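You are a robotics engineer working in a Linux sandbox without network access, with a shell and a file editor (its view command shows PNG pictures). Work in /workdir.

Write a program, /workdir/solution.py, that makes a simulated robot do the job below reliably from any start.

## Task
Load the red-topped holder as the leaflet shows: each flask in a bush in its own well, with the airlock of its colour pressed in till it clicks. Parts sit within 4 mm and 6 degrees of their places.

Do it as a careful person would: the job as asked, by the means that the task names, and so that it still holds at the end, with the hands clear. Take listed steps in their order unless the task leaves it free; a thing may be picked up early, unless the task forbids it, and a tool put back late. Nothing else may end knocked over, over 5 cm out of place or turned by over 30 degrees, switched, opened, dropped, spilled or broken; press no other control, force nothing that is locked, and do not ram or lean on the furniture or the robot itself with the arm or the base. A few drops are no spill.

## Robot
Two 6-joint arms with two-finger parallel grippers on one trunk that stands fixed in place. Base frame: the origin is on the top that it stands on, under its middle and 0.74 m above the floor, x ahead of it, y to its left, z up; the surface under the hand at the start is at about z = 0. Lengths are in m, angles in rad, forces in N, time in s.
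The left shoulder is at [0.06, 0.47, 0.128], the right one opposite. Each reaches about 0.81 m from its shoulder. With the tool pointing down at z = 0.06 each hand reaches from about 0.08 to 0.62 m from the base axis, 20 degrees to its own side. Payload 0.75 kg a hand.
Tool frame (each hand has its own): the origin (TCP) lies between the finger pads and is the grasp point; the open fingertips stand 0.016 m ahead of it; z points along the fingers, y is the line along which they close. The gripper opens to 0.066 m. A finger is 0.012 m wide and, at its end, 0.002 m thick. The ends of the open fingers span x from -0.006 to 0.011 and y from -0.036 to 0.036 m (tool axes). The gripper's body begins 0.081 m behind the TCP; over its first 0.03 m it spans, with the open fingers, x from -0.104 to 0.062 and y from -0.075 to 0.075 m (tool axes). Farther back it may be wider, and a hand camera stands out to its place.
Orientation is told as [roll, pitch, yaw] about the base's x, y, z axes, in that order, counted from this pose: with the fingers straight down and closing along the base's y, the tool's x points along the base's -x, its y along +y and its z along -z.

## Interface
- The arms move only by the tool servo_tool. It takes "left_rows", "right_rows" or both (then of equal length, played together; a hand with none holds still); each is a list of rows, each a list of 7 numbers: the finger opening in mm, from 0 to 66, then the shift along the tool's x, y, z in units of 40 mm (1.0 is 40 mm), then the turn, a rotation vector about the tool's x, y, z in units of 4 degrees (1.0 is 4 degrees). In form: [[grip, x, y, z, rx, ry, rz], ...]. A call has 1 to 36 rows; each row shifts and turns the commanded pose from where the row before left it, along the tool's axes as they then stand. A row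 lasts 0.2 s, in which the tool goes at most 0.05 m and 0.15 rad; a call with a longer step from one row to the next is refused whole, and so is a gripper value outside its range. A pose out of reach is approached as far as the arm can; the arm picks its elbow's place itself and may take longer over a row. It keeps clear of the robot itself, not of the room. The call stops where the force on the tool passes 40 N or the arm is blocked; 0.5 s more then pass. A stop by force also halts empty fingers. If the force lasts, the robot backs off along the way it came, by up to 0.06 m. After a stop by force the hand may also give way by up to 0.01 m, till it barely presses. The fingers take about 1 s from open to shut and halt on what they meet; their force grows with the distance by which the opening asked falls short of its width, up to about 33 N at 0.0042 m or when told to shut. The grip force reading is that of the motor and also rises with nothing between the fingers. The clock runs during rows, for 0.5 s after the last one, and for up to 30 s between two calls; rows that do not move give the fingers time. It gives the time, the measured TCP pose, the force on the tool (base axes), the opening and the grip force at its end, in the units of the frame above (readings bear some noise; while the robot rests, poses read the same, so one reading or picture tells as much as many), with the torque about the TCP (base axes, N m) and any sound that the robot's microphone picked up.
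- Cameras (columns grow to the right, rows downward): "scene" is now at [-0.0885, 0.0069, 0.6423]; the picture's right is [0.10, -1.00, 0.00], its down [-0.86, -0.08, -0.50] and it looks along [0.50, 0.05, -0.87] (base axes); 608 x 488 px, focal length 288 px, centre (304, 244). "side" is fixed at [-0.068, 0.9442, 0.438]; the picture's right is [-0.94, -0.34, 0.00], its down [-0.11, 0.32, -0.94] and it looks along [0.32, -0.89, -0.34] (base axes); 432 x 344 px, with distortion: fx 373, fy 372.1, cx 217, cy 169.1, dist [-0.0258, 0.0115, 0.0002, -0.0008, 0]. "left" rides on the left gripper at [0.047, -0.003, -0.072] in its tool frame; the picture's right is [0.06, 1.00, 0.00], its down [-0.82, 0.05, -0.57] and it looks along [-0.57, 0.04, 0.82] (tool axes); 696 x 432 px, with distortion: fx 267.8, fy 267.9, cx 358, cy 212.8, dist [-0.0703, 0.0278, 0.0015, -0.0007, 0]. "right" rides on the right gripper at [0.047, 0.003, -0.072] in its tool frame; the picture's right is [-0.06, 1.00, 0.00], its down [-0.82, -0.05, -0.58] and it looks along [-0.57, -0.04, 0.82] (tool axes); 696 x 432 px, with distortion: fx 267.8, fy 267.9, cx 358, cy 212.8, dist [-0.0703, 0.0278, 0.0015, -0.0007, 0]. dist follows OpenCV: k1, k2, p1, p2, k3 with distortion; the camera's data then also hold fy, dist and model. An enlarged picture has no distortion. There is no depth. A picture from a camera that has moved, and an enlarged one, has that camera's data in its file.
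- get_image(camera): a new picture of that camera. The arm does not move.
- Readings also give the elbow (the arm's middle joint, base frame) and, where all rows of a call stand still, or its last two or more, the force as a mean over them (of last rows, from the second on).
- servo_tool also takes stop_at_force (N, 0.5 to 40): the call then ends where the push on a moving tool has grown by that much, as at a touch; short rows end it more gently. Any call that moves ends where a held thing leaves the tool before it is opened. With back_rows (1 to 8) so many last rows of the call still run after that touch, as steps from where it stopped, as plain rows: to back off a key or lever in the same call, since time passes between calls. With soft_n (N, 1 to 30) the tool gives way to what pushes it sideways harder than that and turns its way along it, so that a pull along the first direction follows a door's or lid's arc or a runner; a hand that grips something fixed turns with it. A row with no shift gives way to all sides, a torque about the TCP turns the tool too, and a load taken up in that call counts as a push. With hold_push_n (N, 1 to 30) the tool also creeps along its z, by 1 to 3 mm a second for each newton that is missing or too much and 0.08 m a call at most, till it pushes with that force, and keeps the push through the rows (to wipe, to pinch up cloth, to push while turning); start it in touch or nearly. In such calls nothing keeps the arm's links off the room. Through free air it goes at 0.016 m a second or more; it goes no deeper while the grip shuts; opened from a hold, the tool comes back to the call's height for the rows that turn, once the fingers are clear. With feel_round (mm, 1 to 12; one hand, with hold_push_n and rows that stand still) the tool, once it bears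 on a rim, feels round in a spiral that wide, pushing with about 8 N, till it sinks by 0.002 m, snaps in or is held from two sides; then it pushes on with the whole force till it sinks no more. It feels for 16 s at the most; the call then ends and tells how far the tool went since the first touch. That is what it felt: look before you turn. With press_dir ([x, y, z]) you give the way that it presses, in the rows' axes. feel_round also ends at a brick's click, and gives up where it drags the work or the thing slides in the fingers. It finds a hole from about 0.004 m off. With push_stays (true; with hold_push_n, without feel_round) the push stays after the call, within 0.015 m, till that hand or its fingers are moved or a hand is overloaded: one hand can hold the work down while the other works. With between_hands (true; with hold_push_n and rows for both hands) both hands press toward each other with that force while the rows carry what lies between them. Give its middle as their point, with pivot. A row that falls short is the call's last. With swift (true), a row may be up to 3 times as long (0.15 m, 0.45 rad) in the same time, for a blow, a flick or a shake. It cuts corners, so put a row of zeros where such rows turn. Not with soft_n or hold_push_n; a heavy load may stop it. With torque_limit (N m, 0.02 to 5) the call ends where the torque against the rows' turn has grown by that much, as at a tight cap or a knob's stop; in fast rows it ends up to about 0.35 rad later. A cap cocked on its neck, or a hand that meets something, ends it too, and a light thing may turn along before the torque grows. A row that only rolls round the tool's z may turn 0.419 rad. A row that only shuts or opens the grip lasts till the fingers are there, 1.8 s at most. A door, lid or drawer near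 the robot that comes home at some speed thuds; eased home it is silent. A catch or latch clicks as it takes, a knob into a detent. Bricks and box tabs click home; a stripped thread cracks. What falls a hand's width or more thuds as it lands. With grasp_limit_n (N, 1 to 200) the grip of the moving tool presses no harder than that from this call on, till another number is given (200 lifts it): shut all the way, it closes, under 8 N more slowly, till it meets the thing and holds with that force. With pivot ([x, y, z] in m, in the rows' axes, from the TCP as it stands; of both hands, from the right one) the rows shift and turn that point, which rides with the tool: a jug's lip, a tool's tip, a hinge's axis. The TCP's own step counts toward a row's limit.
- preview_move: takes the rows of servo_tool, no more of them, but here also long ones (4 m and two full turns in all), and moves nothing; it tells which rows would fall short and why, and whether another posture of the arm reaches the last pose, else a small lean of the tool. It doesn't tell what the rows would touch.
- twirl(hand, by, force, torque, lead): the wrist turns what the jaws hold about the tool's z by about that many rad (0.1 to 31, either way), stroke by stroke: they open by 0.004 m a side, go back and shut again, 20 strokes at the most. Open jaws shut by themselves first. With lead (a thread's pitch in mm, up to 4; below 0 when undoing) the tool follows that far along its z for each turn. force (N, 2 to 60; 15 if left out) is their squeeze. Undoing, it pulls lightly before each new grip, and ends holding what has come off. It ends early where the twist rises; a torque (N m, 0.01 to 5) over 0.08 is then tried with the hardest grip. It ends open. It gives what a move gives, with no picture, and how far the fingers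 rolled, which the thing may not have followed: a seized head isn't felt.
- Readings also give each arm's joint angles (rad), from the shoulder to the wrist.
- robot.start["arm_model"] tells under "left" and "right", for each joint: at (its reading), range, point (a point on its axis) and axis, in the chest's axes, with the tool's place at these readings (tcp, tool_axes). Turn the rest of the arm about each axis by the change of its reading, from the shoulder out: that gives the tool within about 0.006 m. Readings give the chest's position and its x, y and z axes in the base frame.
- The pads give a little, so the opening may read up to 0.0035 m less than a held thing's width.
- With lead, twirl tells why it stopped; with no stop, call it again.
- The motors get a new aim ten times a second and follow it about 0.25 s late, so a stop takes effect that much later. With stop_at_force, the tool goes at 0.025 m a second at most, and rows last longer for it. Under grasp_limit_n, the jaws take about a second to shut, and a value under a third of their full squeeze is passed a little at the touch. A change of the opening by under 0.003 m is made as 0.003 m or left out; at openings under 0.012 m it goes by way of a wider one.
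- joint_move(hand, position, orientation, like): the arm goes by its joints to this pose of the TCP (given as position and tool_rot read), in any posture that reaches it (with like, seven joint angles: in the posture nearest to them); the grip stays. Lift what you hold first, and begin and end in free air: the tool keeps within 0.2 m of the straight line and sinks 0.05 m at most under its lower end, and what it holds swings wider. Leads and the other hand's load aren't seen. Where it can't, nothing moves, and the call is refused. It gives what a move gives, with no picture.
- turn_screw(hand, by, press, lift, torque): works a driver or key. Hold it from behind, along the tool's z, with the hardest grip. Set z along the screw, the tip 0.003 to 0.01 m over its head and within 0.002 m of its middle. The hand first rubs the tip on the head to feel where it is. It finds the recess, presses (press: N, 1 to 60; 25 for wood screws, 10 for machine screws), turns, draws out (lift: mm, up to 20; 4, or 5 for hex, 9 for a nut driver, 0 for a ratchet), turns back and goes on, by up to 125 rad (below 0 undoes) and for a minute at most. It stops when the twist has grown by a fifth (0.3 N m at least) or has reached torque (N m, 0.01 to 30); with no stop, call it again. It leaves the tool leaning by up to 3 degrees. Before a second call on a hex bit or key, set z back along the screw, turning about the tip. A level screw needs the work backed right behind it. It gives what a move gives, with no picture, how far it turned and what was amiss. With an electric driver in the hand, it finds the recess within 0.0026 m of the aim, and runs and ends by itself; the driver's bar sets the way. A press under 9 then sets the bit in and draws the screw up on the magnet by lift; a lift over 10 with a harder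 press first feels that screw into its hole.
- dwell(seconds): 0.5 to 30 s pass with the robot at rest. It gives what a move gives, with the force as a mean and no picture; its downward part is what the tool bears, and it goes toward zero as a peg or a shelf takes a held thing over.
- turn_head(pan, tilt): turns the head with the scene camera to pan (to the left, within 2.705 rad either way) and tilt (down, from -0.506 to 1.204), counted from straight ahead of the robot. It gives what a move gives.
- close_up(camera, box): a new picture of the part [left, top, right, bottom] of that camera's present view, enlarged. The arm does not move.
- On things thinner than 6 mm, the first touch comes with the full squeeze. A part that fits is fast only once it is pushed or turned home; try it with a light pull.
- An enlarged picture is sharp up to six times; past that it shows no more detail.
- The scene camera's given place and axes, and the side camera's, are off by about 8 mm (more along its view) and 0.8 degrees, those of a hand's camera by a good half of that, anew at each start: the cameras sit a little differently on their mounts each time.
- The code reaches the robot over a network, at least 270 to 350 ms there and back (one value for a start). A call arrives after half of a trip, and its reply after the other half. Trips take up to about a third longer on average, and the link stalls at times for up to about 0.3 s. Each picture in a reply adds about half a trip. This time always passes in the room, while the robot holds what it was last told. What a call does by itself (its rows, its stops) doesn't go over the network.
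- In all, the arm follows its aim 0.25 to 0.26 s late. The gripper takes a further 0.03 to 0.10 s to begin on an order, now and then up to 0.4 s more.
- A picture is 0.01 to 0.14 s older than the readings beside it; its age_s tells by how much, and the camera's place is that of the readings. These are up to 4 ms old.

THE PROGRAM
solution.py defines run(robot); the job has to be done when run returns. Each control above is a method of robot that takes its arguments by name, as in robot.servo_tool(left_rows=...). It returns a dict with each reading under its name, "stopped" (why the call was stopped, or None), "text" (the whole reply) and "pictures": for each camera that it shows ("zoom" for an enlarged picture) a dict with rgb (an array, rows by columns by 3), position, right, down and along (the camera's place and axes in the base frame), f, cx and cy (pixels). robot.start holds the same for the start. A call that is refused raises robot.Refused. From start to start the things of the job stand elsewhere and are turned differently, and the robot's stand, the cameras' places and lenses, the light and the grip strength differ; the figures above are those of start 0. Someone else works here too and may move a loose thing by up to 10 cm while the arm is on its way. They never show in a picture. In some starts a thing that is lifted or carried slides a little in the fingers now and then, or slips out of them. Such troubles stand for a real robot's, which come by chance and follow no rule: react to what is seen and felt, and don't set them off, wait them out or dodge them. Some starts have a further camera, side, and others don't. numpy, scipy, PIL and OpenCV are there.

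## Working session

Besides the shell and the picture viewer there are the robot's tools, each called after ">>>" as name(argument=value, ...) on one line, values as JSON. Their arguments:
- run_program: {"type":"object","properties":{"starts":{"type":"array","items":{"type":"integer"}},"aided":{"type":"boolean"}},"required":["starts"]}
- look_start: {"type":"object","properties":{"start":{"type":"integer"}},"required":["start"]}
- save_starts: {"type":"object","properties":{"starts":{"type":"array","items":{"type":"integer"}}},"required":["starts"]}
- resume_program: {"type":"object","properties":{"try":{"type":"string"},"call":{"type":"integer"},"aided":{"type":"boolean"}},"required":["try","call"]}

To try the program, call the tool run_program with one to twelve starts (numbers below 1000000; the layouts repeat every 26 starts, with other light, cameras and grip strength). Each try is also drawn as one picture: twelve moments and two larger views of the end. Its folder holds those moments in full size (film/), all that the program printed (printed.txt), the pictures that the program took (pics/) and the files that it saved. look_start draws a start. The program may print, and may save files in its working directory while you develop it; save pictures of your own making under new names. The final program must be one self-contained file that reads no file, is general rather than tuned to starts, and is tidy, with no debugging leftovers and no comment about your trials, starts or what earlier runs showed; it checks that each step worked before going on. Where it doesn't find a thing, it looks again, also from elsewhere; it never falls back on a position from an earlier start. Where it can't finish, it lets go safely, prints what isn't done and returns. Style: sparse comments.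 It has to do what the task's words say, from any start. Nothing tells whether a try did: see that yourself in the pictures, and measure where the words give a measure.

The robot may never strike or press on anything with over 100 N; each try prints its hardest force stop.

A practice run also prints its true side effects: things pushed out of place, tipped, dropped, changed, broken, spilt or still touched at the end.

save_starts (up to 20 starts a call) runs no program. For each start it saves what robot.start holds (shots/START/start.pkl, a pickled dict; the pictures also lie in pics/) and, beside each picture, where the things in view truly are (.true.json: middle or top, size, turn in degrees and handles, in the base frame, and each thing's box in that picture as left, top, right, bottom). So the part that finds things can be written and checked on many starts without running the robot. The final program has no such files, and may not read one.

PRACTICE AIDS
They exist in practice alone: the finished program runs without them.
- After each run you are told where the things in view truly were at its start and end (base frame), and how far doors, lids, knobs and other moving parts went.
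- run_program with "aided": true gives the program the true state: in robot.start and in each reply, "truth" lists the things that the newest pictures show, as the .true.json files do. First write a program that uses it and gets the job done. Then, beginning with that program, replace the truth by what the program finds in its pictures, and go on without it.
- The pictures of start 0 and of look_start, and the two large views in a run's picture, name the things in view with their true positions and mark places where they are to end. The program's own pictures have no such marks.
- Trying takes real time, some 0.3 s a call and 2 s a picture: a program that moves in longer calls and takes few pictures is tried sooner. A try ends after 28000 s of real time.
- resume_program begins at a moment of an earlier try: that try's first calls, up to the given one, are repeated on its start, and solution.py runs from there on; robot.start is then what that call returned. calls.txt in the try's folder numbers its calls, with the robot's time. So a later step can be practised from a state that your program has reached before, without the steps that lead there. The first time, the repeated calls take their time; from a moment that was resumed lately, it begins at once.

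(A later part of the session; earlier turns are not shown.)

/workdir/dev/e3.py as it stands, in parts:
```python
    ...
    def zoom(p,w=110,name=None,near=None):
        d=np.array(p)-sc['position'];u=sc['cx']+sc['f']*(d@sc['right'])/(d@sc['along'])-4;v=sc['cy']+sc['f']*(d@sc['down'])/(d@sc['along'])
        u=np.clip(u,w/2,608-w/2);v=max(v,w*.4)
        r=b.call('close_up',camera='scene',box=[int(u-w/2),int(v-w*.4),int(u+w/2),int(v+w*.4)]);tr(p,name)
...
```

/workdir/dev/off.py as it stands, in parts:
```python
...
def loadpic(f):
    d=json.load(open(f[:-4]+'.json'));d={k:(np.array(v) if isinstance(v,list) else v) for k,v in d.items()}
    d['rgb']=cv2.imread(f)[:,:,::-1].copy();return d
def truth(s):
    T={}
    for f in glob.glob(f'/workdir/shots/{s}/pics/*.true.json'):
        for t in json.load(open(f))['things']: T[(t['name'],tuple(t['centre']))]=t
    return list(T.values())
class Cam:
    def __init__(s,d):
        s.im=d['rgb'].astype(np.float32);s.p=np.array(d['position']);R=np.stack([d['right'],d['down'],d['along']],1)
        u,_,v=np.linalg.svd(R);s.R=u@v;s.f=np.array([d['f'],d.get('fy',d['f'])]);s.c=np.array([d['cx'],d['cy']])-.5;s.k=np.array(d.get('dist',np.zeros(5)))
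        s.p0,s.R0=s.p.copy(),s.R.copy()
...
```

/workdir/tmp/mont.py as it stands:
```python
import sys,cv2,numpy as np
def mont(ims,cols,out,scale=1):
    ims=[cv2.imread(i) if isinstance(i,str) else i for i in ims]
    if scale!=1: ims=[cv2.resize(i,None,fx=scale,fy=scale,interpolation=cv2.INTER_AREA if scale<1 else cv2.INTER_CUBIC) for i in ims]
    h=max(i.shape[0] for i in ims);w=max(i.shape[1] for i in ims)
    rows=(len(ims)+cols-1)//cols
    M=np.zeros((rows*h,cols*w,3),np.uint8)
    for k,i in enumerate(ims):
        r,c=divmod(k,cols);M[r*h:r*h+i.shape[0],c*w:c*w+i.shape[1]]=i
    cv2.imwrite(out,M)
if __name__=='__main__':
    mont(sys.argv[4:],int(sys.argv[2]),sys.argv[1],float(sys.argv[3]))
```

```bash
cd /workdir; mkdir -p src
cat > src/10_geometry.py <<'E'
"""Loads the red-topped holder as its leaflet shows: bushes, then flasks, then airlocks."""
from collections import namedtuple
from itertools import product

import cv2
import numpy as np
from scipy.ndimage import gaussian_filter1d
from scipy.optimize import least_squares, linear_sum_assignment
from scipy.spatial.transform import Rotation

MM = 0.001
DEG = np.pi / 180
X, Y, Z = np.eye(3)
norm = np.linalg.norm


class Retry(Exception):
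    """A step did not work out; the scene has to be looked at again."""


class GiveUp(Exception):
    """The job cannot be finished."""


# ---------------------------------------------------------------- geometry

def shift(p):
    p = np.asarray(p, float)
    T = np.tile(np.eye(4), p.shape[:-1] + (1, 1))
    T[..., :3, 3] = p
    return T


def turn(axis, angle):
    angle = np.asarray(angle, float)
    i, j = (('xyz'.index(axis) + k) % 3 for k in (1, 2))
    T = np.tile(np.eye(4), angle.shape + (1, 1))
    T[..., i, i] = T[..., j, j] = np.cos(angle)
    T[..., j, i], T[..., i, j] = np.sin(angle), -np.sin(angle)
    return T


def rigid(v):
    """The pose for a shift v[:3] and a rotation vector v[3:]."""
    T = shift(v[:3])
    T[:3, :3] = Rotation.from_rotvec(v[3:]).as_matrix()
    return T


def unrigid(T):
    return np.concatenate([T[..., :3, 3], Rotation.from_matrix(T[..., :3, :3]).as_rotvec()], -1)


inv = np.linalg.inv


def apply(T, points):
    if np.ndim(points) == 1:
        return T[..., :3, :3] @ points + T[..., :3, 3]
    return points @ np.swapaxes(T[..., :3, :3], -1, -2) + T[..., None, :3, 3]


def unit(v):
    return v / (norm(v, axis=-1, keepdims=True) + 1e-12)


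def lean(T):
    return np.arccos(np.clip(T[..., 2, 2], -1, 1))


def aligned(T, axis, foot):
    """T turned the shortest way till its z lies along the axis, and set at the foot."""
    cross = np.cross(T[:3, 2], axis)
    out = rigid(np.r_[0, 0, 0, unit(cross) * np.arctan2(norm(cross), T[:3, 2] @ axis)]) @ T
    out[:3, 3] = foot
    return out


def grid(*axes):
    return np.stack(np.meshgrid(*axes, indexing='ij'), -1).reshape(-1, len(axes))


# ---------------------------------------------------------------- the robot's build

SHOULDER = {'left': np.array([0.06, 0.47, 0.128]), 'right': np.array([0.06, -0.47, 0.128])}
UPPER_ARM, FOREARM, HAND = np.array([0.05955, 0, 0.3]), 0.3, 0.1997
JOINT_LOW = np.array([-2.6, -1.6, 0.62, -1.5, 0.3, -2.9])
JOINT_HIGH = np.array([2.6, 1.12, 2.85, 1.5, 2.1, 2.9])
DOWN = turn('y', np.pi)
PAD = 5 * MM * Z
WIDE_OPEN = 66


def arm_frames(side, q):
    """Elbow, wrist and tool frames at the joint angles q."""
    q = np.moveaxis(q, -1, 0)
    elbow = shift(SHOULDER[side]) @ turn('z', q[0]) @ turn('y', q[1]) @ shift(UPPER_ARM) @ turn('y', q[2])
    wrist = elbow @ shift(FOREARM * Z) @ turn('z', q[3]) @ turn('y', q[4])
    return elbow, wrist, wrist @ turn('z', q[5]) @ shift(HAND * Z)


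def arm_angles(side, T):
    """Joint angles for a tool pose; out of reach, the elbow comes out straight."""
    w = apply(T, -HAND * Z) - SHOULDER[side]
    upper, crank = norm(UPPER_ARM), np.arctan2(UPPER_ARM[0], UPPER_ARM[2])
    bend = np.arccos(np.clip(((w * w).sum(-1) - upper ** 2 - FOREARM ** 2) / (2 * upper * FOREARM), -1, 1))
    waist = np.arctan2(w[..., 1], w[..., 0])
    pitch = np.arctan2(norm(w[..., :2], axis=-1), w[..., 2]) - np.arctan2(
        FOREARM * np.sin(bend), upper + FOREARM * np.cos(bend))
    M = turn('y', -pitch - bend) @ turn('z', -waist) @ T
    return np.stack([waist, pitch - crank, bend + crank, np.arctan2(M[..., 1, 2], M[..., 0, 2]), lean(M),
                     np.arctan2(M[..., 2, 1], -M[..., 2, 0])], -1)


def reachable(q, slack=0.0):
    return ((q > JOINT_LOW - slack) & (q < JOINT_HIGH + slack)).all(-1)


def wedge(front, back, step):
    """Surface points of a block between two sections (z, x0, x1, y0, y1), given in mm."""
    front, back = np.array(front, float), np.array(back, float)
    count = lambda a, b: int(abs(a - b) / step) + 2
    points = []
    for z, x0, x1, y0, y1 in np.linspace(front, back, count(front[0], back[0])):
        layer = grid(np.linspace(x0, x1, count(x0, x1)), np.linspace(y0, y1, count(y0, y1)), [z])
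        points.append(layer[np.isin(layer[:, 0], (x0, x1)) | np.isin(layer[:, 1], (y0, y1)) | (z == front[0])])
    return np.vstack(points) * MM


FINGER = [wedge((16, -6, 6, 0, 2), (-2, -7, 12, 0, 8), 7),
          wedge((-2, -7, 12, 0, 8), (-46, -16, 24, 2, 25), 12),
          wedge((-46, -16, 30, 2, 27), (-81, -22, 30, 2, 27), 18)]
PALM = [wedge((-81, -30, 30, -75, 75), (-115, -30, 30, -75, 75), 18),
        wedge((-66, 38, 68, -14, 14), (-98, 30, 68, -14, 14), 17),
        wedge((-92, -106, -58, -23, 23), (-135, -106, -30, -23, 23), 24),
        wedge((-115, -35, 30, -30, 30), (-215, -35, 35, -35, 35), 36)]


def gripper_pieces(opening):
    return [(piece + opening * MM / 2 * Y) * [1, sign, 1] for piece in FINGER for sign in (1, -1)] + PALM
E
cat > src/20_shapes.py <<'E'


# ---------------------------------------------------------------- the things' shapes

BRIGHT, DARK, PAINT, ANY = range(4)
HUES = {'red': 2, 'yellow': 44, 'green': 135, 'blue': 220}

# Edge samples: where, along what, toward which side the cue holds, and the cue.
Contour = namedtuple('Contour', 'point tangent inward cue')

# Turned parts, in mm from the foot. Solids and opaque pieces are (from, to, radius).
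Kind = namedtuple('Kind', 'name edges solids opaque hollow mark hold width seat')
BUSH = Kind('bush',
            edges=[('drum', 38, 50, 29.8, BRIGHT), ('drum', 0, 38, 27.2, BRIGHT),
                   ('ring', 50, 50, 25.5, DARK), ('ring', 0, 0, 24.2, DARK)],
            solids=[(0, 38, 27.2), (38, 50, 30)], opaque=[(1, 49, 26), (39, 49, 29)], hollow=True,
            mark=(44, 29.8), hold=44, width=60, seat=8)
FLASK = Kind('flask',
             edges=[('band', 59.5, 77.5, 23.2, PAINT), ('band', 107, 117, 14.2, PAINT),
                    ('ring', 127.5, 127.5, 13.9, DARK), ('ring', 127.5, 127.5, 11.0, BRIGHT)],
             solids=[(0, 92, 23), (92, 102, 20), (102, 128, 14.2)], opaque=[(3, 77, 22)], hollow=False,
             mark=(68.5, 23.2), hold=119, width=28, seat=6)
AIRLOCK = Kind('airlock',
               edges=[('drum', 60, 79, 15.8, PAINT), ('band', 14, 26, 15, ANY), ('drum', 1.5, 14, 10, ANY)],
               solids=[(0, 14, 10), (14, 60, 15), (60, 79, 16)], opaque=[(60.5, 78.5, 15), (14.5, 25.5, 14.4)],
               hollow=False, mark=(69.5, 0), hold=69, width=32, seat=120)


def samples(point, tangent, inward, cue):
    return Contour(point, np.broadcast_to(tangent, point.shape), np.broadcast_to(inward, point.shape),
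                   np.full(len(point), cue))


def joined(contours):
    return Contour(*(np.concatenate(column) for column in zip(*contours)))


def chosen(contour, keep):
    return Contour(*(column[keep] for column in contour))


def line(a, b, inward, cue, step):
    count = max(int(norm(b - a) / step), 2)
    return samples(a + np.outer((np.arange(count) + 0.5) / count, b - a), unit(b - a), inward, cue)


def circle(count):
    angle = np.arange(count) * 2 * np.pi / count
    c, s = np.cos(angle), np.sin(angle)
    return np.stack([c, s, 0 * c], 1), np.stack([-s, c, 0 * c], 1)


def rectangle(middle, half, cue, step, trim):
    return [line(middle + out * half[k] - along * (half[1 - k] - trim),
                 middle + out * half[k] + along * (half[1 - k] - trim), -out, cue, step)
            for k, out, along in ((0, X, Y), (0, -X, Y), (1, Y, X), (1, -Y, X))]


def box_distance(points, middle, half):
    d = np.abs(points - middle) - half
    return norm(np.maximum(d, 0), axis=-1) + np.minimum(d.max(-1), 0)


def drum_distance(radial, height, low, high, radius):
    a, b = radial - radius, np.maximum(low - height, height - high)
    return np.hypot(np.maximum(a, 0), np.maximum(b, 0)) + np.minimum(np.maximum(a, b), 0)


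class Body:
    """A rigid thing at the pose T, with edges that a camera can find."""
    colour = 'red'

    def __init__(self, T):
        self.T = T

    @property
    def foot(self):
        return self.T[:3, 3]

    def mark(self, eye):
        return self.foot

    def contour(self, eye):
        c, R = self.edges(apply(inv(self.T), eye)), self.T[:3, :3]
        return Contour(apply(self.T, c.point), c.tangent @ R.T, c.inward @ R.T, c.cue)


class Part(Body):
    def __init__(self, kind, colour, T=None):
        super().__init__(T)
        self.kind, self.colour = kind, colour
        self.height = kind.solids[-1][1] * MM

    def __str__(self):
        return f'{self.colour} {self.kind.name}' if self.colour else self.kind.name

    def at(self, T):
        return Part(self.kind, self.colour, T)

    @property
    def axis(self):
        return self.T[:3, 2]

    @property
    def top(self):
        return self.foot + self.axis * self.height

    @property
    def middle(self):
        return self.foot + self.axis * self.height / 2

    @property
    def handle(self):
        return self.foot + self.axis * self.kind.hold * MM

    @property
    def lowest(self):
        up, out = self.axis[2], norm(self.axis[:2])
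        return self.foot[2] + MM * min(h * up - r * out for *ends, r in self.kind.solids for h in ends)

    def mark(self, eye):
        """A point amid the part's most telling patch, as seen from the eye."""
        height, radius = self.kind.mark
        toward = unit(np.cross(self.axis, np.cross(eye - self.foot, self.axis)))
        return self.foot + (self.axis * height + toward * radius) * MM

    def edges(self, eye):
        away = max(norm(eye[:2]), 1e-6)
        toward = np.r_[eye[:2] / away, 0]
        out = []
        for form, low, high, radius, cue in self.kind.edges:
            radial, tangent = circle(int(radius * 1.4) + 20)
            low, high, radius = low * MM, high * MM, radius * MM
            if form == 'ring':
                out.append(samples(radial * radius + low * Z, tangent, -radial, cue))
                continue
            near = radial @ eye > radius
            for height, inward in ((low, Z), (high, -Z)):
                rim = radial * radius + height * Z
                if form == 'drum' and (height - eye[2]) * inward[2] > 0:
                    out.append(samples(rim[~near], tangent[~near], -radial[~near], cue))
                else:
                    out.append(samples(rim[near], tangent[near], inward, cue))
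            if away > 1.2 * radius:
                c = radius / away
                for s in np.sqrt(1 - c * c) * np.array([1, -1]):
                    side = c * toward + s * np.array([-toward[1], toward[0], 0])
                    out.append(line(side * radius + low * Z, side * radius + high * Z, -side, cue, 3 * MM))
        contour = joined(out)
        return chosen(contour, ~self.covers(contour.point, eye, self.kind.opaque))

    def covers(self, points, eye, pieces):
        """Which points these pieces hide from the eye, all in the part's own frame."""
        ray = unit(eye - points)
        a = (ray[:, :2] ** 2).sum(1) + 1e-12
        b = (ray[:, :2] * points[:, :2]).sum(1)
        hidden = np.zeros(len(points), bool)
        for low, high, radius in np.array(pieces) * MM:
            square = b * b - a * ((points[:, :2] ** 2).sum(1) - radius ** 2)
            t = (-b + np.outer([-1, 1], np.sqrt(np.maximum(square, 0)))) / a
            h = points[:, 2] + np.maximum(t, 0) * ray[:, 2]
            if self.kind.hollow:
                hidden |= (square > 0) & ((t > 0) & (h > low) & (h < high)).any(0)
            else:
                hidden |= (square > 0) & (t[1] > 0) & (h.max(0) > low) & (h.min(0) < high)
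        return hidden

    def hides(self, points, eye):
        own = inv(self.T)
        return self.covers(apply(own, points), apply(own, eye), self.kind.solids)

    def distance(self, points):
        d = points - self.foot
        height = d @ self.axis
        radial = np.sqrt(np.maximum((d * d).sum(-1) - height ** 2, 0))
        return np.min([drum_distance(radial, height, *piece) for piece in np.array(self.kind.solids) * MM], 0)

    def skin(self):
        radial = circle(12)[0]
        return np.vstack([radial * r + h * Z for low, high, r in self.kind.solids
                          for h in np.linspace(low, high, (high - low) // 25 + 2)]) * MM


class Holder(Body):
    half = np.array([100.3, 135.3]) * MM
    height, plate, bore = 44.8 * MM, 2 * MM, 28 * MM
    bores = grid([-34.6, 50.4], [85, 0, -85], [0]) * MM

    def well(self, k):
        return apply(self.T, self.bores[k])

    def mark(self, eye):
        return apply(self.T, self.height * Z)

    def edges(self, eye):
        radial, tangent = circle(28)
        contour = joined(rectangle(self.height * Z, self.half, PAINT, 8 * MM, 12 * MM) + [
            samples(bore + self.height * Z + radial * self.bore, tangent, radial, PAINT) for bore in self.bores])
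        contour.point[((eye - contour.point) * contour.inward).sum(1) < 0, 2] -= self.plate
        return contour

    def distance(self, points):
        return box_distance(apply(inv(self.T), points), 0, np.r_[self.half, self.height])


class Rack(Body):
    """One of the white blocks with four holes; they are only in the way."""
    sizes = [(77.5, 77.5, 32, 39.5, 24.3), (51, 51, 32, 30.5, 11)]

    def __init__(self, size, T=None):
        super().__init__(T)
        self.size = size
        self.half = np.array(size[:2]) * MM
        self.height, self.pitch, self.bore = np.array(size[2:]) * MM

    def at(self, T):
        return Rack(self.size, T)

    def mark(self, eye):
        return apply(self.T, self.height * Z)

    def edges(self, eye):
        radial, tangent = circle(16)
        holes = grid([-self.pitch, self.pitch], [-self.pitch, self.pitch], [self.height])
        return joined(rectangle(self.height * Z, self.half, BRIGHT, 8 * MM, 6 * MM) + [
            samples(hole + radial * self.bore, tangent, radial, BRIGHT) for hole in holes])

    distance = Holder.distance
E
cat > src/30_vision.py <<'E'


# ---------------------------------------------------------------- vision

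def paint(rgb, colour):
    """How fully each pixel shows that paint, from 0 to about 0.8."""
    if colour is None:
        return np.zeros(rgb.shape[:-1], np.float32)
    r, g, b = np.moveaxis(rgb, -1, 0)
    off = np.abs((np.degrees(np.arctan2(1.732 * (g - b), 2 * r - g - b)) - HUES[colour] + 180) % 360 - 180)
    top = np.maximum(np.maximum(r, g), b)
    spread = 12 if colour in ('red', 'yellow') else 22
    return (top - np.minimum(np.minimum(r, g), b)) / (top + 10) * np.clip(2 - off / spread, 0, 1)


def camera_pose(picture):
    u, _, v = np.linalg.svd(np.stack([picture['right'], picture['down'], picture['along']], 1))
    T = shift(picture['position'])
    T[:3, :3] = u @ v
    return T


class View(Body):
    """A colour-balanced picture with its camera."""

    def __init__(self, picture, T):
        super().__init__(T)
        rgb = picture['rgb'].astype(np.float32)
        some = rgb[::4, ::4].reshape(-1, 3)
        grey = some[(some.min(1) > 0.65 * some.max(1)) & (some.min(1) > 40)]
        if len(grey) > 100:
            rgb /= np.median(grey / grey.mean(1, keepdims=True), 0)
        self.rgb = rgb
        self.f = np.array([picture['f'], picture.get('fy', picture['f'])])
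        self.centre = np.array([picture['cx'], picture['cy']]) - 0.5
        self.dist = np.array(picture.get('dist', np.zeros(5)), float)
        self.open = np.ones(rgb.shape[:2], np.uint8)
        self.parts = []

    def project(self, points):
        local = (points - self.foot) @ self.T[:3, :3]
        x, y = np.moveaxis(np.clip(local[..., :2] / np.maximum(local[..., 2:], MM), -2.5, 2.5), -1, 0)
        k1, k2, p1, p2, k3 = self.dist
        r = x * x + y * y
        g = 1 + r * (k1 + r * (k2 + r * k3))
        return np.stack([x * g + 2 * p1 * x * y + p2 * (r + 2 * x * x),
                         y * g + 2 * p2 * x * y + p1 * (r + 2 * y * y)], -1) * self.f + self.centre

    def ray(self, pixel):
        flat = cv2.undistortPoints(((pixel - self.centre) / self.f).reshape(1, 1, 2), np.eye(3), self.dist)
        return unit(self.T[:3, :3] @ np.r_[flat.ravel(), 1])

    def at_height(self, pixel, z):
        ray = self.ray(pixel)
        return self.foot + ray * (z - self.foot[2]) / min(ray[2], -0.05)

    def scale(self, point):
        """Pixels to a millimetre at that point."""
        return self.f[0] * MM / max((point - self.foot) @ self.T[:3, 2], 0.03)

    def colours(self, pixels):
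        pixels = pixels.astype(np.float32)
        return cv2.remap(self.rgb, pixels[..., 0], pixels[..., 1], cv2.INTER_LINEAR, borderMode=cv2.BORDER_REPLICATE)

    def shows(self, points, own=None):
        pixels = np.rint(self.project(points)).astype(int)
        inner = np.clip(pixels, 4, np.array(self.open.shape[::-1]) - 5)
        seen = (inner == pixels).all(1) & (self.open[inner[:, 1], inner[:, 0]] > 0)
        for part in self.parts:
            if part is not own and seen.any():
                reach = (part.height / 2 + 30 * MM) / MM * 1.5 * self.scale(part.middle)
                if norm(pixels[seen] - self.project(part.middle), axis=1).min() < reach:
                    seen &= ~part.hides(points, self.foot)
        return seen

    def blank(self, pieces, margin):
        for piece in pieces:
            piece = piece[(piece - self.foot) @ self.T[:3, 2] > 10 * MM]
            if len(piece) > 2:
                hull = cv2.convexHull(self.project(piece).astype(np.int32))
                cv2.fillConvexPoly(self.open, hull, 0)
                cv2.polylines(self.open, [hull], True, 0, 2 * margin + 1)

    def outline(self, body):
        """The body's visible edge samples, their pixels and outward normals, and the share that is visible."""
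        contour = body.contour(self.foot)
        seen = self.shows(contour.point, body)
        contour = chosen(contour, seen)
        pixel, ahead, inside = self.project(
            contour.point + 0.2 * MM * np.stack([0 * contour.point, contour.tangent, contour.inward]))
        normal = unit((ahead - pixel)[:, ::-1] * [1, -1])
        normal *= np.where(((inside - pixel) * normal).sum(1) > 0, -1, 1)[:, None]
        return contour, pixel, normal, seen.mean()


Edges = namedtuple('Edges', 'point pixel normal offset weight cue masked share')


def find_edges(view, body, reach):
    """For each edge sample, the best fitting edge in the picture within so many pixels along its normal."""
    contour, pixel, normal, share = view.outline(body)
    if not len(pixel):
        none = np.zeros(0)
        return Edges(contour.point, pixel, normal, none, none, none, none > 0, 0.0)
    steps = np.arange(-int(2 * reach) - 6, int(2 * reach) + 7) / 2
    across = pixel[:, None] + steps[:, None] * normal[:, None]
    along = (normal[:, ::-1] * [1, -1])[:, None]
    rgb = sum(view.colours(across + k * along) for k in (-1.2, 0, 1.2)) / 3
    slope = gaussian_filter1d(rgb, 1.5, axis=1, order=1) * 2
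    size, rise = norm(slope, axis=2) / 1.732, slope.mean(2)
    painted = paint(rgb, body.colour)
    inner, outer = np.roll(painted, 4, 1), np.roll(painted, -4, 1)
    cue = contour.cue[:, None]
    gate = np.select([cue == BRIGHT, cue == DARK, cue == PAINT],
                     [rise < 0, rise > 0, np.clip((inner - outer) / 0.1 - 0.5, 0, 1) * (inner > 0.22)], 1)
    strength = gate * size / (rgb.mean(2) + 25)
    peak = (size >= np.roll(size, 1, 1)) & (size > np.roll(size, -1, 1)) & (np.abs(steps) <= reach + 0.5)
    merit = peak * strength / (strength + 0.05) * np.exp(-0.7 * (steps / reach) ** 2)
    rows, best = np.arange(len(pixel)), np.clip(merit.argmax(1), 1, len(steps) - 2)
    a, b, c = (size[rows, best + k] for k in (-1, 0, 1))
    offset = steps[best] + np.clip(0.25 * (a - c) / np.minimum(a - 2 * b + c, -1e-6), -0.25, 0.25)
    weight = np.clip((peak * strength)[rows, best] / 0.015 - 0.6, 0, 1)
    middle = len(steps) // 2
    masked = (contour.cue == PAINT) & (np.minimum(inner, outer)[:, middle] > 0.4)
    return Edges(contour.point, pixel, normal, offset, weight, contour.cue, masked, share)


def agreement(view, body):
    """The share of the body's visible outline that the picture bears out."""
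    tolerance = np.clip(0.8 * view.scale(body.mark(view.foot)), 1.1, 2.0)
    edges = find_edges(view, body, 1.5 * tolerance)
    say = np.where(edges.cue == ANY, 0.4, 1.0) * np.where(edges.masked, 0.3, 1.0)
    return (say * edges.weight * (np.abs(edges.offset) < tolerance)).sum() / max(say.sum(), 20)


def refine(pairs, free, reaches=(5, 3, 2, 2)):
    """Moves the free bodies and views till the outlines lie on the pictures' edges.

    pairs lists (view, body); free maps a body or view to (frame, six spreads of its pose in that frame).
    Gives the information matrix that the pictures supply.
    """
    nodes = list(free)
    first = [node.T for node in nodes]
    stiffness = np.diag(np.concatenate([1 / np.maximum(free[node][1], 1e-6) ** 2 for node in nodes]))
    state = np.zeros(6 * len(nodes))
    for reach in reaches:
        rows, offsets, weights = [], [], []
        for view, body in pairs:
            edges = find_edges(view, body, reach)
            moved = view.project(edges.point[:, None] + 0.1 * MM * np.eye(3)) - edges.pixel[:, None]
            pull = (moved * edges.normal[:, None]).sum(2) / (0.1 * MM)
            row = np.zeros((len(pull), len(nodes), 6))
            for node, sign in ((body, 1), (view, -1)):
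                if node in free:
                    frame = free[node][0]
                    local = pull @ frame[:3, :3]
                    row[:, nodes.index(node)] = sign * np.c_[local, np.cross(apply(inv(frame), edges.point), local)]
            rows.append(row.reshape(len(pull), len(state)))
            offsets.append(edges.offset)
            weights.append(edges.weight)
        J, offset, weight = np.vstack(rows), np.concatenate(offsets), np.concatenate(weights)
        step = np.zeros(len(state))
        for width in reach * np.array([0.7, 0.5, 0.35, 0.3, 0.3]):
            trust = weight / (1 + ((offset - J @ step) / width) ** 2)
            information = J.T @ (trust[:, None] * J)
            step = np.linalg.solve(information + stiffness, J.T @ (trust * offset) - stiffness @ state)
        state += step
        for node, T, change in zip(nodes, first, state.reshape(-1, 6)):
            node.T = free[node][0] @ rigid(change) @ inv(free[node][0]) @ T
    return information


def spreads(flat, up, tilt, spin=0.0):
    return np.array([flat * MM, flat * MM, up * MM, tilt * DEG, tilt * DEG, spin * DEG])


def slide(view, bodies, seeds, blur):
    """Slides each body's outline so that its mark visits the seed pixels; gives its best score and seed."""
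    outlines = [view.outline(body) for body in bodies]
    offsets = [np.rint(o[1] - view.project(body.mark(view.foot))).astype(int) for o, body in zip(outlines, bodies)]
    pad = max(np.abs(o).max(initial=0) for o in offsets) + int(3 * blur) + 2
    corner, size = seeds.min(0) - pad, np.ptp(seeds, axis=0) + 2 * pad + 1
    rgb = view.colours(corner + np.stack(np.meshgrid(np.arange(size[0]), np.arange(size[1])), -1))
    fields = []
    for image, floor in ((np.log(rgb.mean(2) + 25), 0.02), (paint(rgb, bodies[0].colour), 0.025)):
        gradient = np.stack(np.gradient(cv2.GaussianBlur(image, (0, 0), blur))[::-1]) * blur
        fields.append((gradient / np.sqrt((gradient ** 2).sum(0) + floor ** 2)).reshape(2, -1))
    gx, gy = np.concatenate(fields, 1)
    results = []
    for (contour, _, normal, _), offset in zip(outlines, offsets):
        index = ((seeds - corner) @ [1, size[0]])[:, None] + offset @ [1, size[0]] + (contour.cue == PAINT) * size.prod()
        normal = (normal * np.where(contour.cue == DARK, 1, -1)[:, None]).astype(np.float32)
        match = gx[index] * normal[:, 0] + gy[index] * normal[:, 1]
        either = contour.cue == ANY
        match[:, either] = np.abs(match[:, either])
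        say = np.where(either, 0.5, 1.0)
        score = np.maximum(match, 0) ** 2 @ say / max(say.sum(), 30)
        results.append((score.max(), seeds[score.argmax()]))
    return results
E
cat > build.sh <<'E'
#!/bin/bash
cd /workdir; cat src/*.py > dev/sol.py
if [ "$1" = final ]; then cp dev/sol.py solution.py; elif [ "$1" = dev ]; then cat dev/sol.py dev/wrap.py > solution.py; fi
E
chmod +x build.sh; ./build.sh
cat > dev/lab.py <<'E'
import sys,glob,json,pickle,time
sys.path.insert(0,'/workdir/dev')
from off import loadpic,truth,mont
from sol import *
import sol
np.set_printoptions(precision=2,suppress=True,linewidth=200)
KIND={'bush':BUSH,'flask':FLASK,'airlock':AIRLOCK}
def tpart(t):
    w=t['name'].split();p=Part(KIND[w[-1]],None if w[-1]=='bush' else w[0]);p.T=shift(np.array(t['centre'][:2]+[t['foot_top_z'][0]]));p.t=t;return p
def stitch(base,tiles,k=3):
    rgb=cv2.resize(base['rgb'],None,fx=k,fy=k,interpolation=cv2.INTER_CUBIC);d=dict(base,f=base['f']*k,cx=base['cx']*k,cy=base['cy']*k,rgb=rgb)
    for t in tiles:
        s=d['f']/t['f'];A=np.array([[s,0,d['cx']-.5-s*(t['cx']-.5)],[0,s,d['cy']-.5-s*(t['cy']-.5)]])
        cv2.warpAffine(t['rgb'],A,rgb.shape[1::-1],rgb,cv2.INTER_CUBIC,cv2.BORDER_TRANSPARENT)
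    return d
def canvas(v,k=1,g=.75): return np.ascontiguousarray(cv2.resize((255*np.clip(v.rgb/255,0,1)**g).astype(np.uint8)[:,:,::-1],None,fx=k,fy=k,interpolation=cv2.INTER_CUBIC))
def draw(im,v,b,k=1):
    e=find_edges(v,b,2)
    for u,o,w in zip(e.pixel,e.offset,e.weight):
        cv2.circle(im,tuple(np.rint(((u+.5)*k-.5)*4).astype(int).tolist()),4 if k>1 else 3,(0,255,0) if abs(o)<1.2 and w>.5 else (255,0,255),-1,cv2.LINE_AA,2)
def crop(v,bs,p,half=75,k=2):
    im=canvas(v,k)
    for b in bs:draw(im,v,b,k)
    return cv2.getRectSubPix(im,(int(2*half*k),int(2*half*k)),tuple((v.project(p)*k).tolist()))
def mosaics():
    for s,run in ((1,'004'),(4,'007'),(12,'007'),(22,'007')):
        D=f'/workdir/runs/{run}_start{s}/pics/'
        yield s,stitch(loadpic(sorted(glob.glob(D+'*scene.png'))[-1]),[loadpic(f) for f in sorted(glob.glob(D+'*zoom.png'))[:6]]+([loadpic('/workdir/runs/003_start1/pics/001_zoom.png')] if s==1 else []))
E
cat > dev/b1.py <<'E'
from lab import *
out=[];CAMS={}
for s,d in mosaics():
    v=View(d,camera_pose(d));P=[tpart(t) for t in truth(s) if t['name']!='leaflet' and t['tilt']==0]
    U=[];t0=time.time()
    for p in P:
        u=v.project(p.mark(v.foot));sc,seed=slide(v,[p],np.rint(u).astype(int)+grid(*[np.arange(-44,45,2)]*2),1.6)[0];U.append(seed);p.sc=sc
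    M=np.array([p.mark(v.foot) for p in P]);T0=v.T
    def f(x): v.T=T0@rigid(x);return (v.project(M)-U).ravel()
    r=least_squares(f,np.zeros(6),loss='soft_l1');f(r.x)
    refine([(v,p) for p in P],{v:(v.T,spreads(10,10,1,1))});v.parts=P;CAMS[s]=v.T
    print(s,unrigid(inv(T0)@v.T)*1e3,time.time()-t0)
    for p in P:
        p0=p.middle;refine([(v,p)],{p:(shift(p.foot),spreads(5,.1,3))})
        print('  %-15s'%p,'%.2f %.2f'%(p.sc,agreement(v,p)),(p.middle-p0)[:2]*1e3,'tilt away %.1f'%np.degrees(p.axis[:2]@unit((p.foot-v.foot)[:2])),'%.1f'%np.degrees(lean(p.T)))
        if s in(4,22):out.append(crop(v,[p],p.middle,65))
pickle.dump(CAMS,open('tmp/cams.pkl','wb'))
mont(out[:21],7,'tmp/a.png')
E
python3 dev/b1.py
```

```text
1 [  5.91   0.41 -18.    -2.72   5.71 -13.43] 0.20921564102172852
  bush            0.69 0.82 [-0.06 -0.21] tilt away -0.6 0.7
  red flask       0.70 0.85 [ 2.17 -0.6 ] tilt away -1.3 1.3
  bush            0.72 0.86 [0.06 0.08] tilt away -0.3 0.4
  yellow flask    0.63 0.73 [3.46 2.89] tilt away -3.6 3.6
  bush            0.70 0.81 [ 0.11 -0.2 ] tilt away -0.5 0.5
  blue flask      0.76 0.80 [0.61 0.51] tilt away -1.0 1.0
  bush            0.69 0.82 [ 0.4  -0.28] tilt away -0.3 0.3
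  green flask     0.53 0.62 [3.41 3.41] tilt away -3.3 3.3
  red airlock     0.84 0.74 [-0.32  0.36] tilt away -1.1 1.1
  yellow airlock  0.86 0.76 [-0.13  0.58] tilt away -1.8 1.9
  blue airlock    0.79 0.71 [-0.64  0.23] tilt away -1.7 1.7
4 [ 2.34 -7.68  5.34 -5.86 10.51 -3.84] 0.16193842887878418
  bush            0.79 0.78 [0.13 0.37] tilt away -1.0 1.2
  red flask       0.73 0.65 [3.86 4.14] tilt away -4.0 4.0
  bush            0.83 0.81 [ 0.06 -0.39] tilt away -0.2 0.4
  yellow flask    0.71 0.72 [3.46 3.34] tilt away -3.3 3.3
  bush            0.81 0.76 [0.65 0.14] tilt away -0.1 0.6
  blue flask      0.71 0.61 [4.3  3.88] tilt away -4.1 4.1
  bush            0.75 0.88 [ 0.16 -0.26] tilt away -0.5 0.5
  red airlock     0.64 0.76 [-0.44  0.01] tilt away 0.8 0.9
  yellow airlock  0.90 0.74 [-0.68  0.47] tilt away -1.0 1.0
  blue airlock    0.87 0.78 [0.25 0.48] tilt away -1.8 1.8
  green airlock   0.91 0.74 [-0.75 -0.17] tilt away -1.3 1.3
12 [-0.59  1.29 -2.18 -0.69 -2.76  3.44] 0.16158604621887207
  bush            0.77 0.91 [ 0.25 -0.79] tilt away -0.9 1.0
  red flask       0.75 0.77 [ 1.82 -0.94] tilt away -1.7 1.7
  bush            0.73 0.81 [0.2  0.06] tilt away 0.5 0.5
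  yellow flask    0.79 0.80 [3.9  1.59] tilt away -3.4 3.4
  bush            0.70 0.78 [-0.12 -0.29] tilt away -0.2 0.4
  blue flask      0.79 0.84 [1.14 1.35] tilt away -1.8 1.8
  bush            0.68 0.81 [-0.4  -0.18] tilt away 0.6 0.6
  green flask     0.63 0.67 [2.68 2.75] tilt away -3.2 3.2
  red airlock     0.71 0.68 [-0.77  0.63] tilt away 3.2 3.3
  yellow airlock  0.88 0.88 [-0.82  0.06] tilt away -1.1 1.1
  blue airlock    0.86 0.78 [0.14 0.73] tilt away -1.7 1.7
  green airlock   0.87 0.80 [-0.09  0.58] tilt away -2.0 2.0
22 [ -1.32  -9.93  10.41 -12.71   2.27  14.55] 0.16431355476379395
  bush            0.78 0.83 [ 0.62 -0.1 ] tilt away -0.7 0.7
  red flask       0.79 0.80 [2.83 0.51] tilt away -2.4 2.4
  bush            0.80 0.81 [ 0.09 -0.25] tilt away -0.7 0.7
  yellow flask    0.74 0.72 [3.62 2.23] tilt away -3.1 3.1
  bush            0.83 0.76 [ 0.74 -0.36] tilt away -0.2 0.6
  bush            0.77 0.73 [ 1.36 -0.84] tilt away -2.1 2.1
  green flask     0.77 0.74 [1.91 1.23] tilt away -2.0 2.0
  red airlock     0.92 0.79 [-1.08  0.36] tilt away -2.4 2.4
  yellow airlock  0.87 0.72 [-0.64  0.03] tilt away -1.7 1.7
  blue airlock    0.89 0.93 [ 1.   -1.22] tilt away -4.1 4.1
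  green airlock   0.89 0.79 [-0.47  0.22] tilt away -2.0 2.0
```

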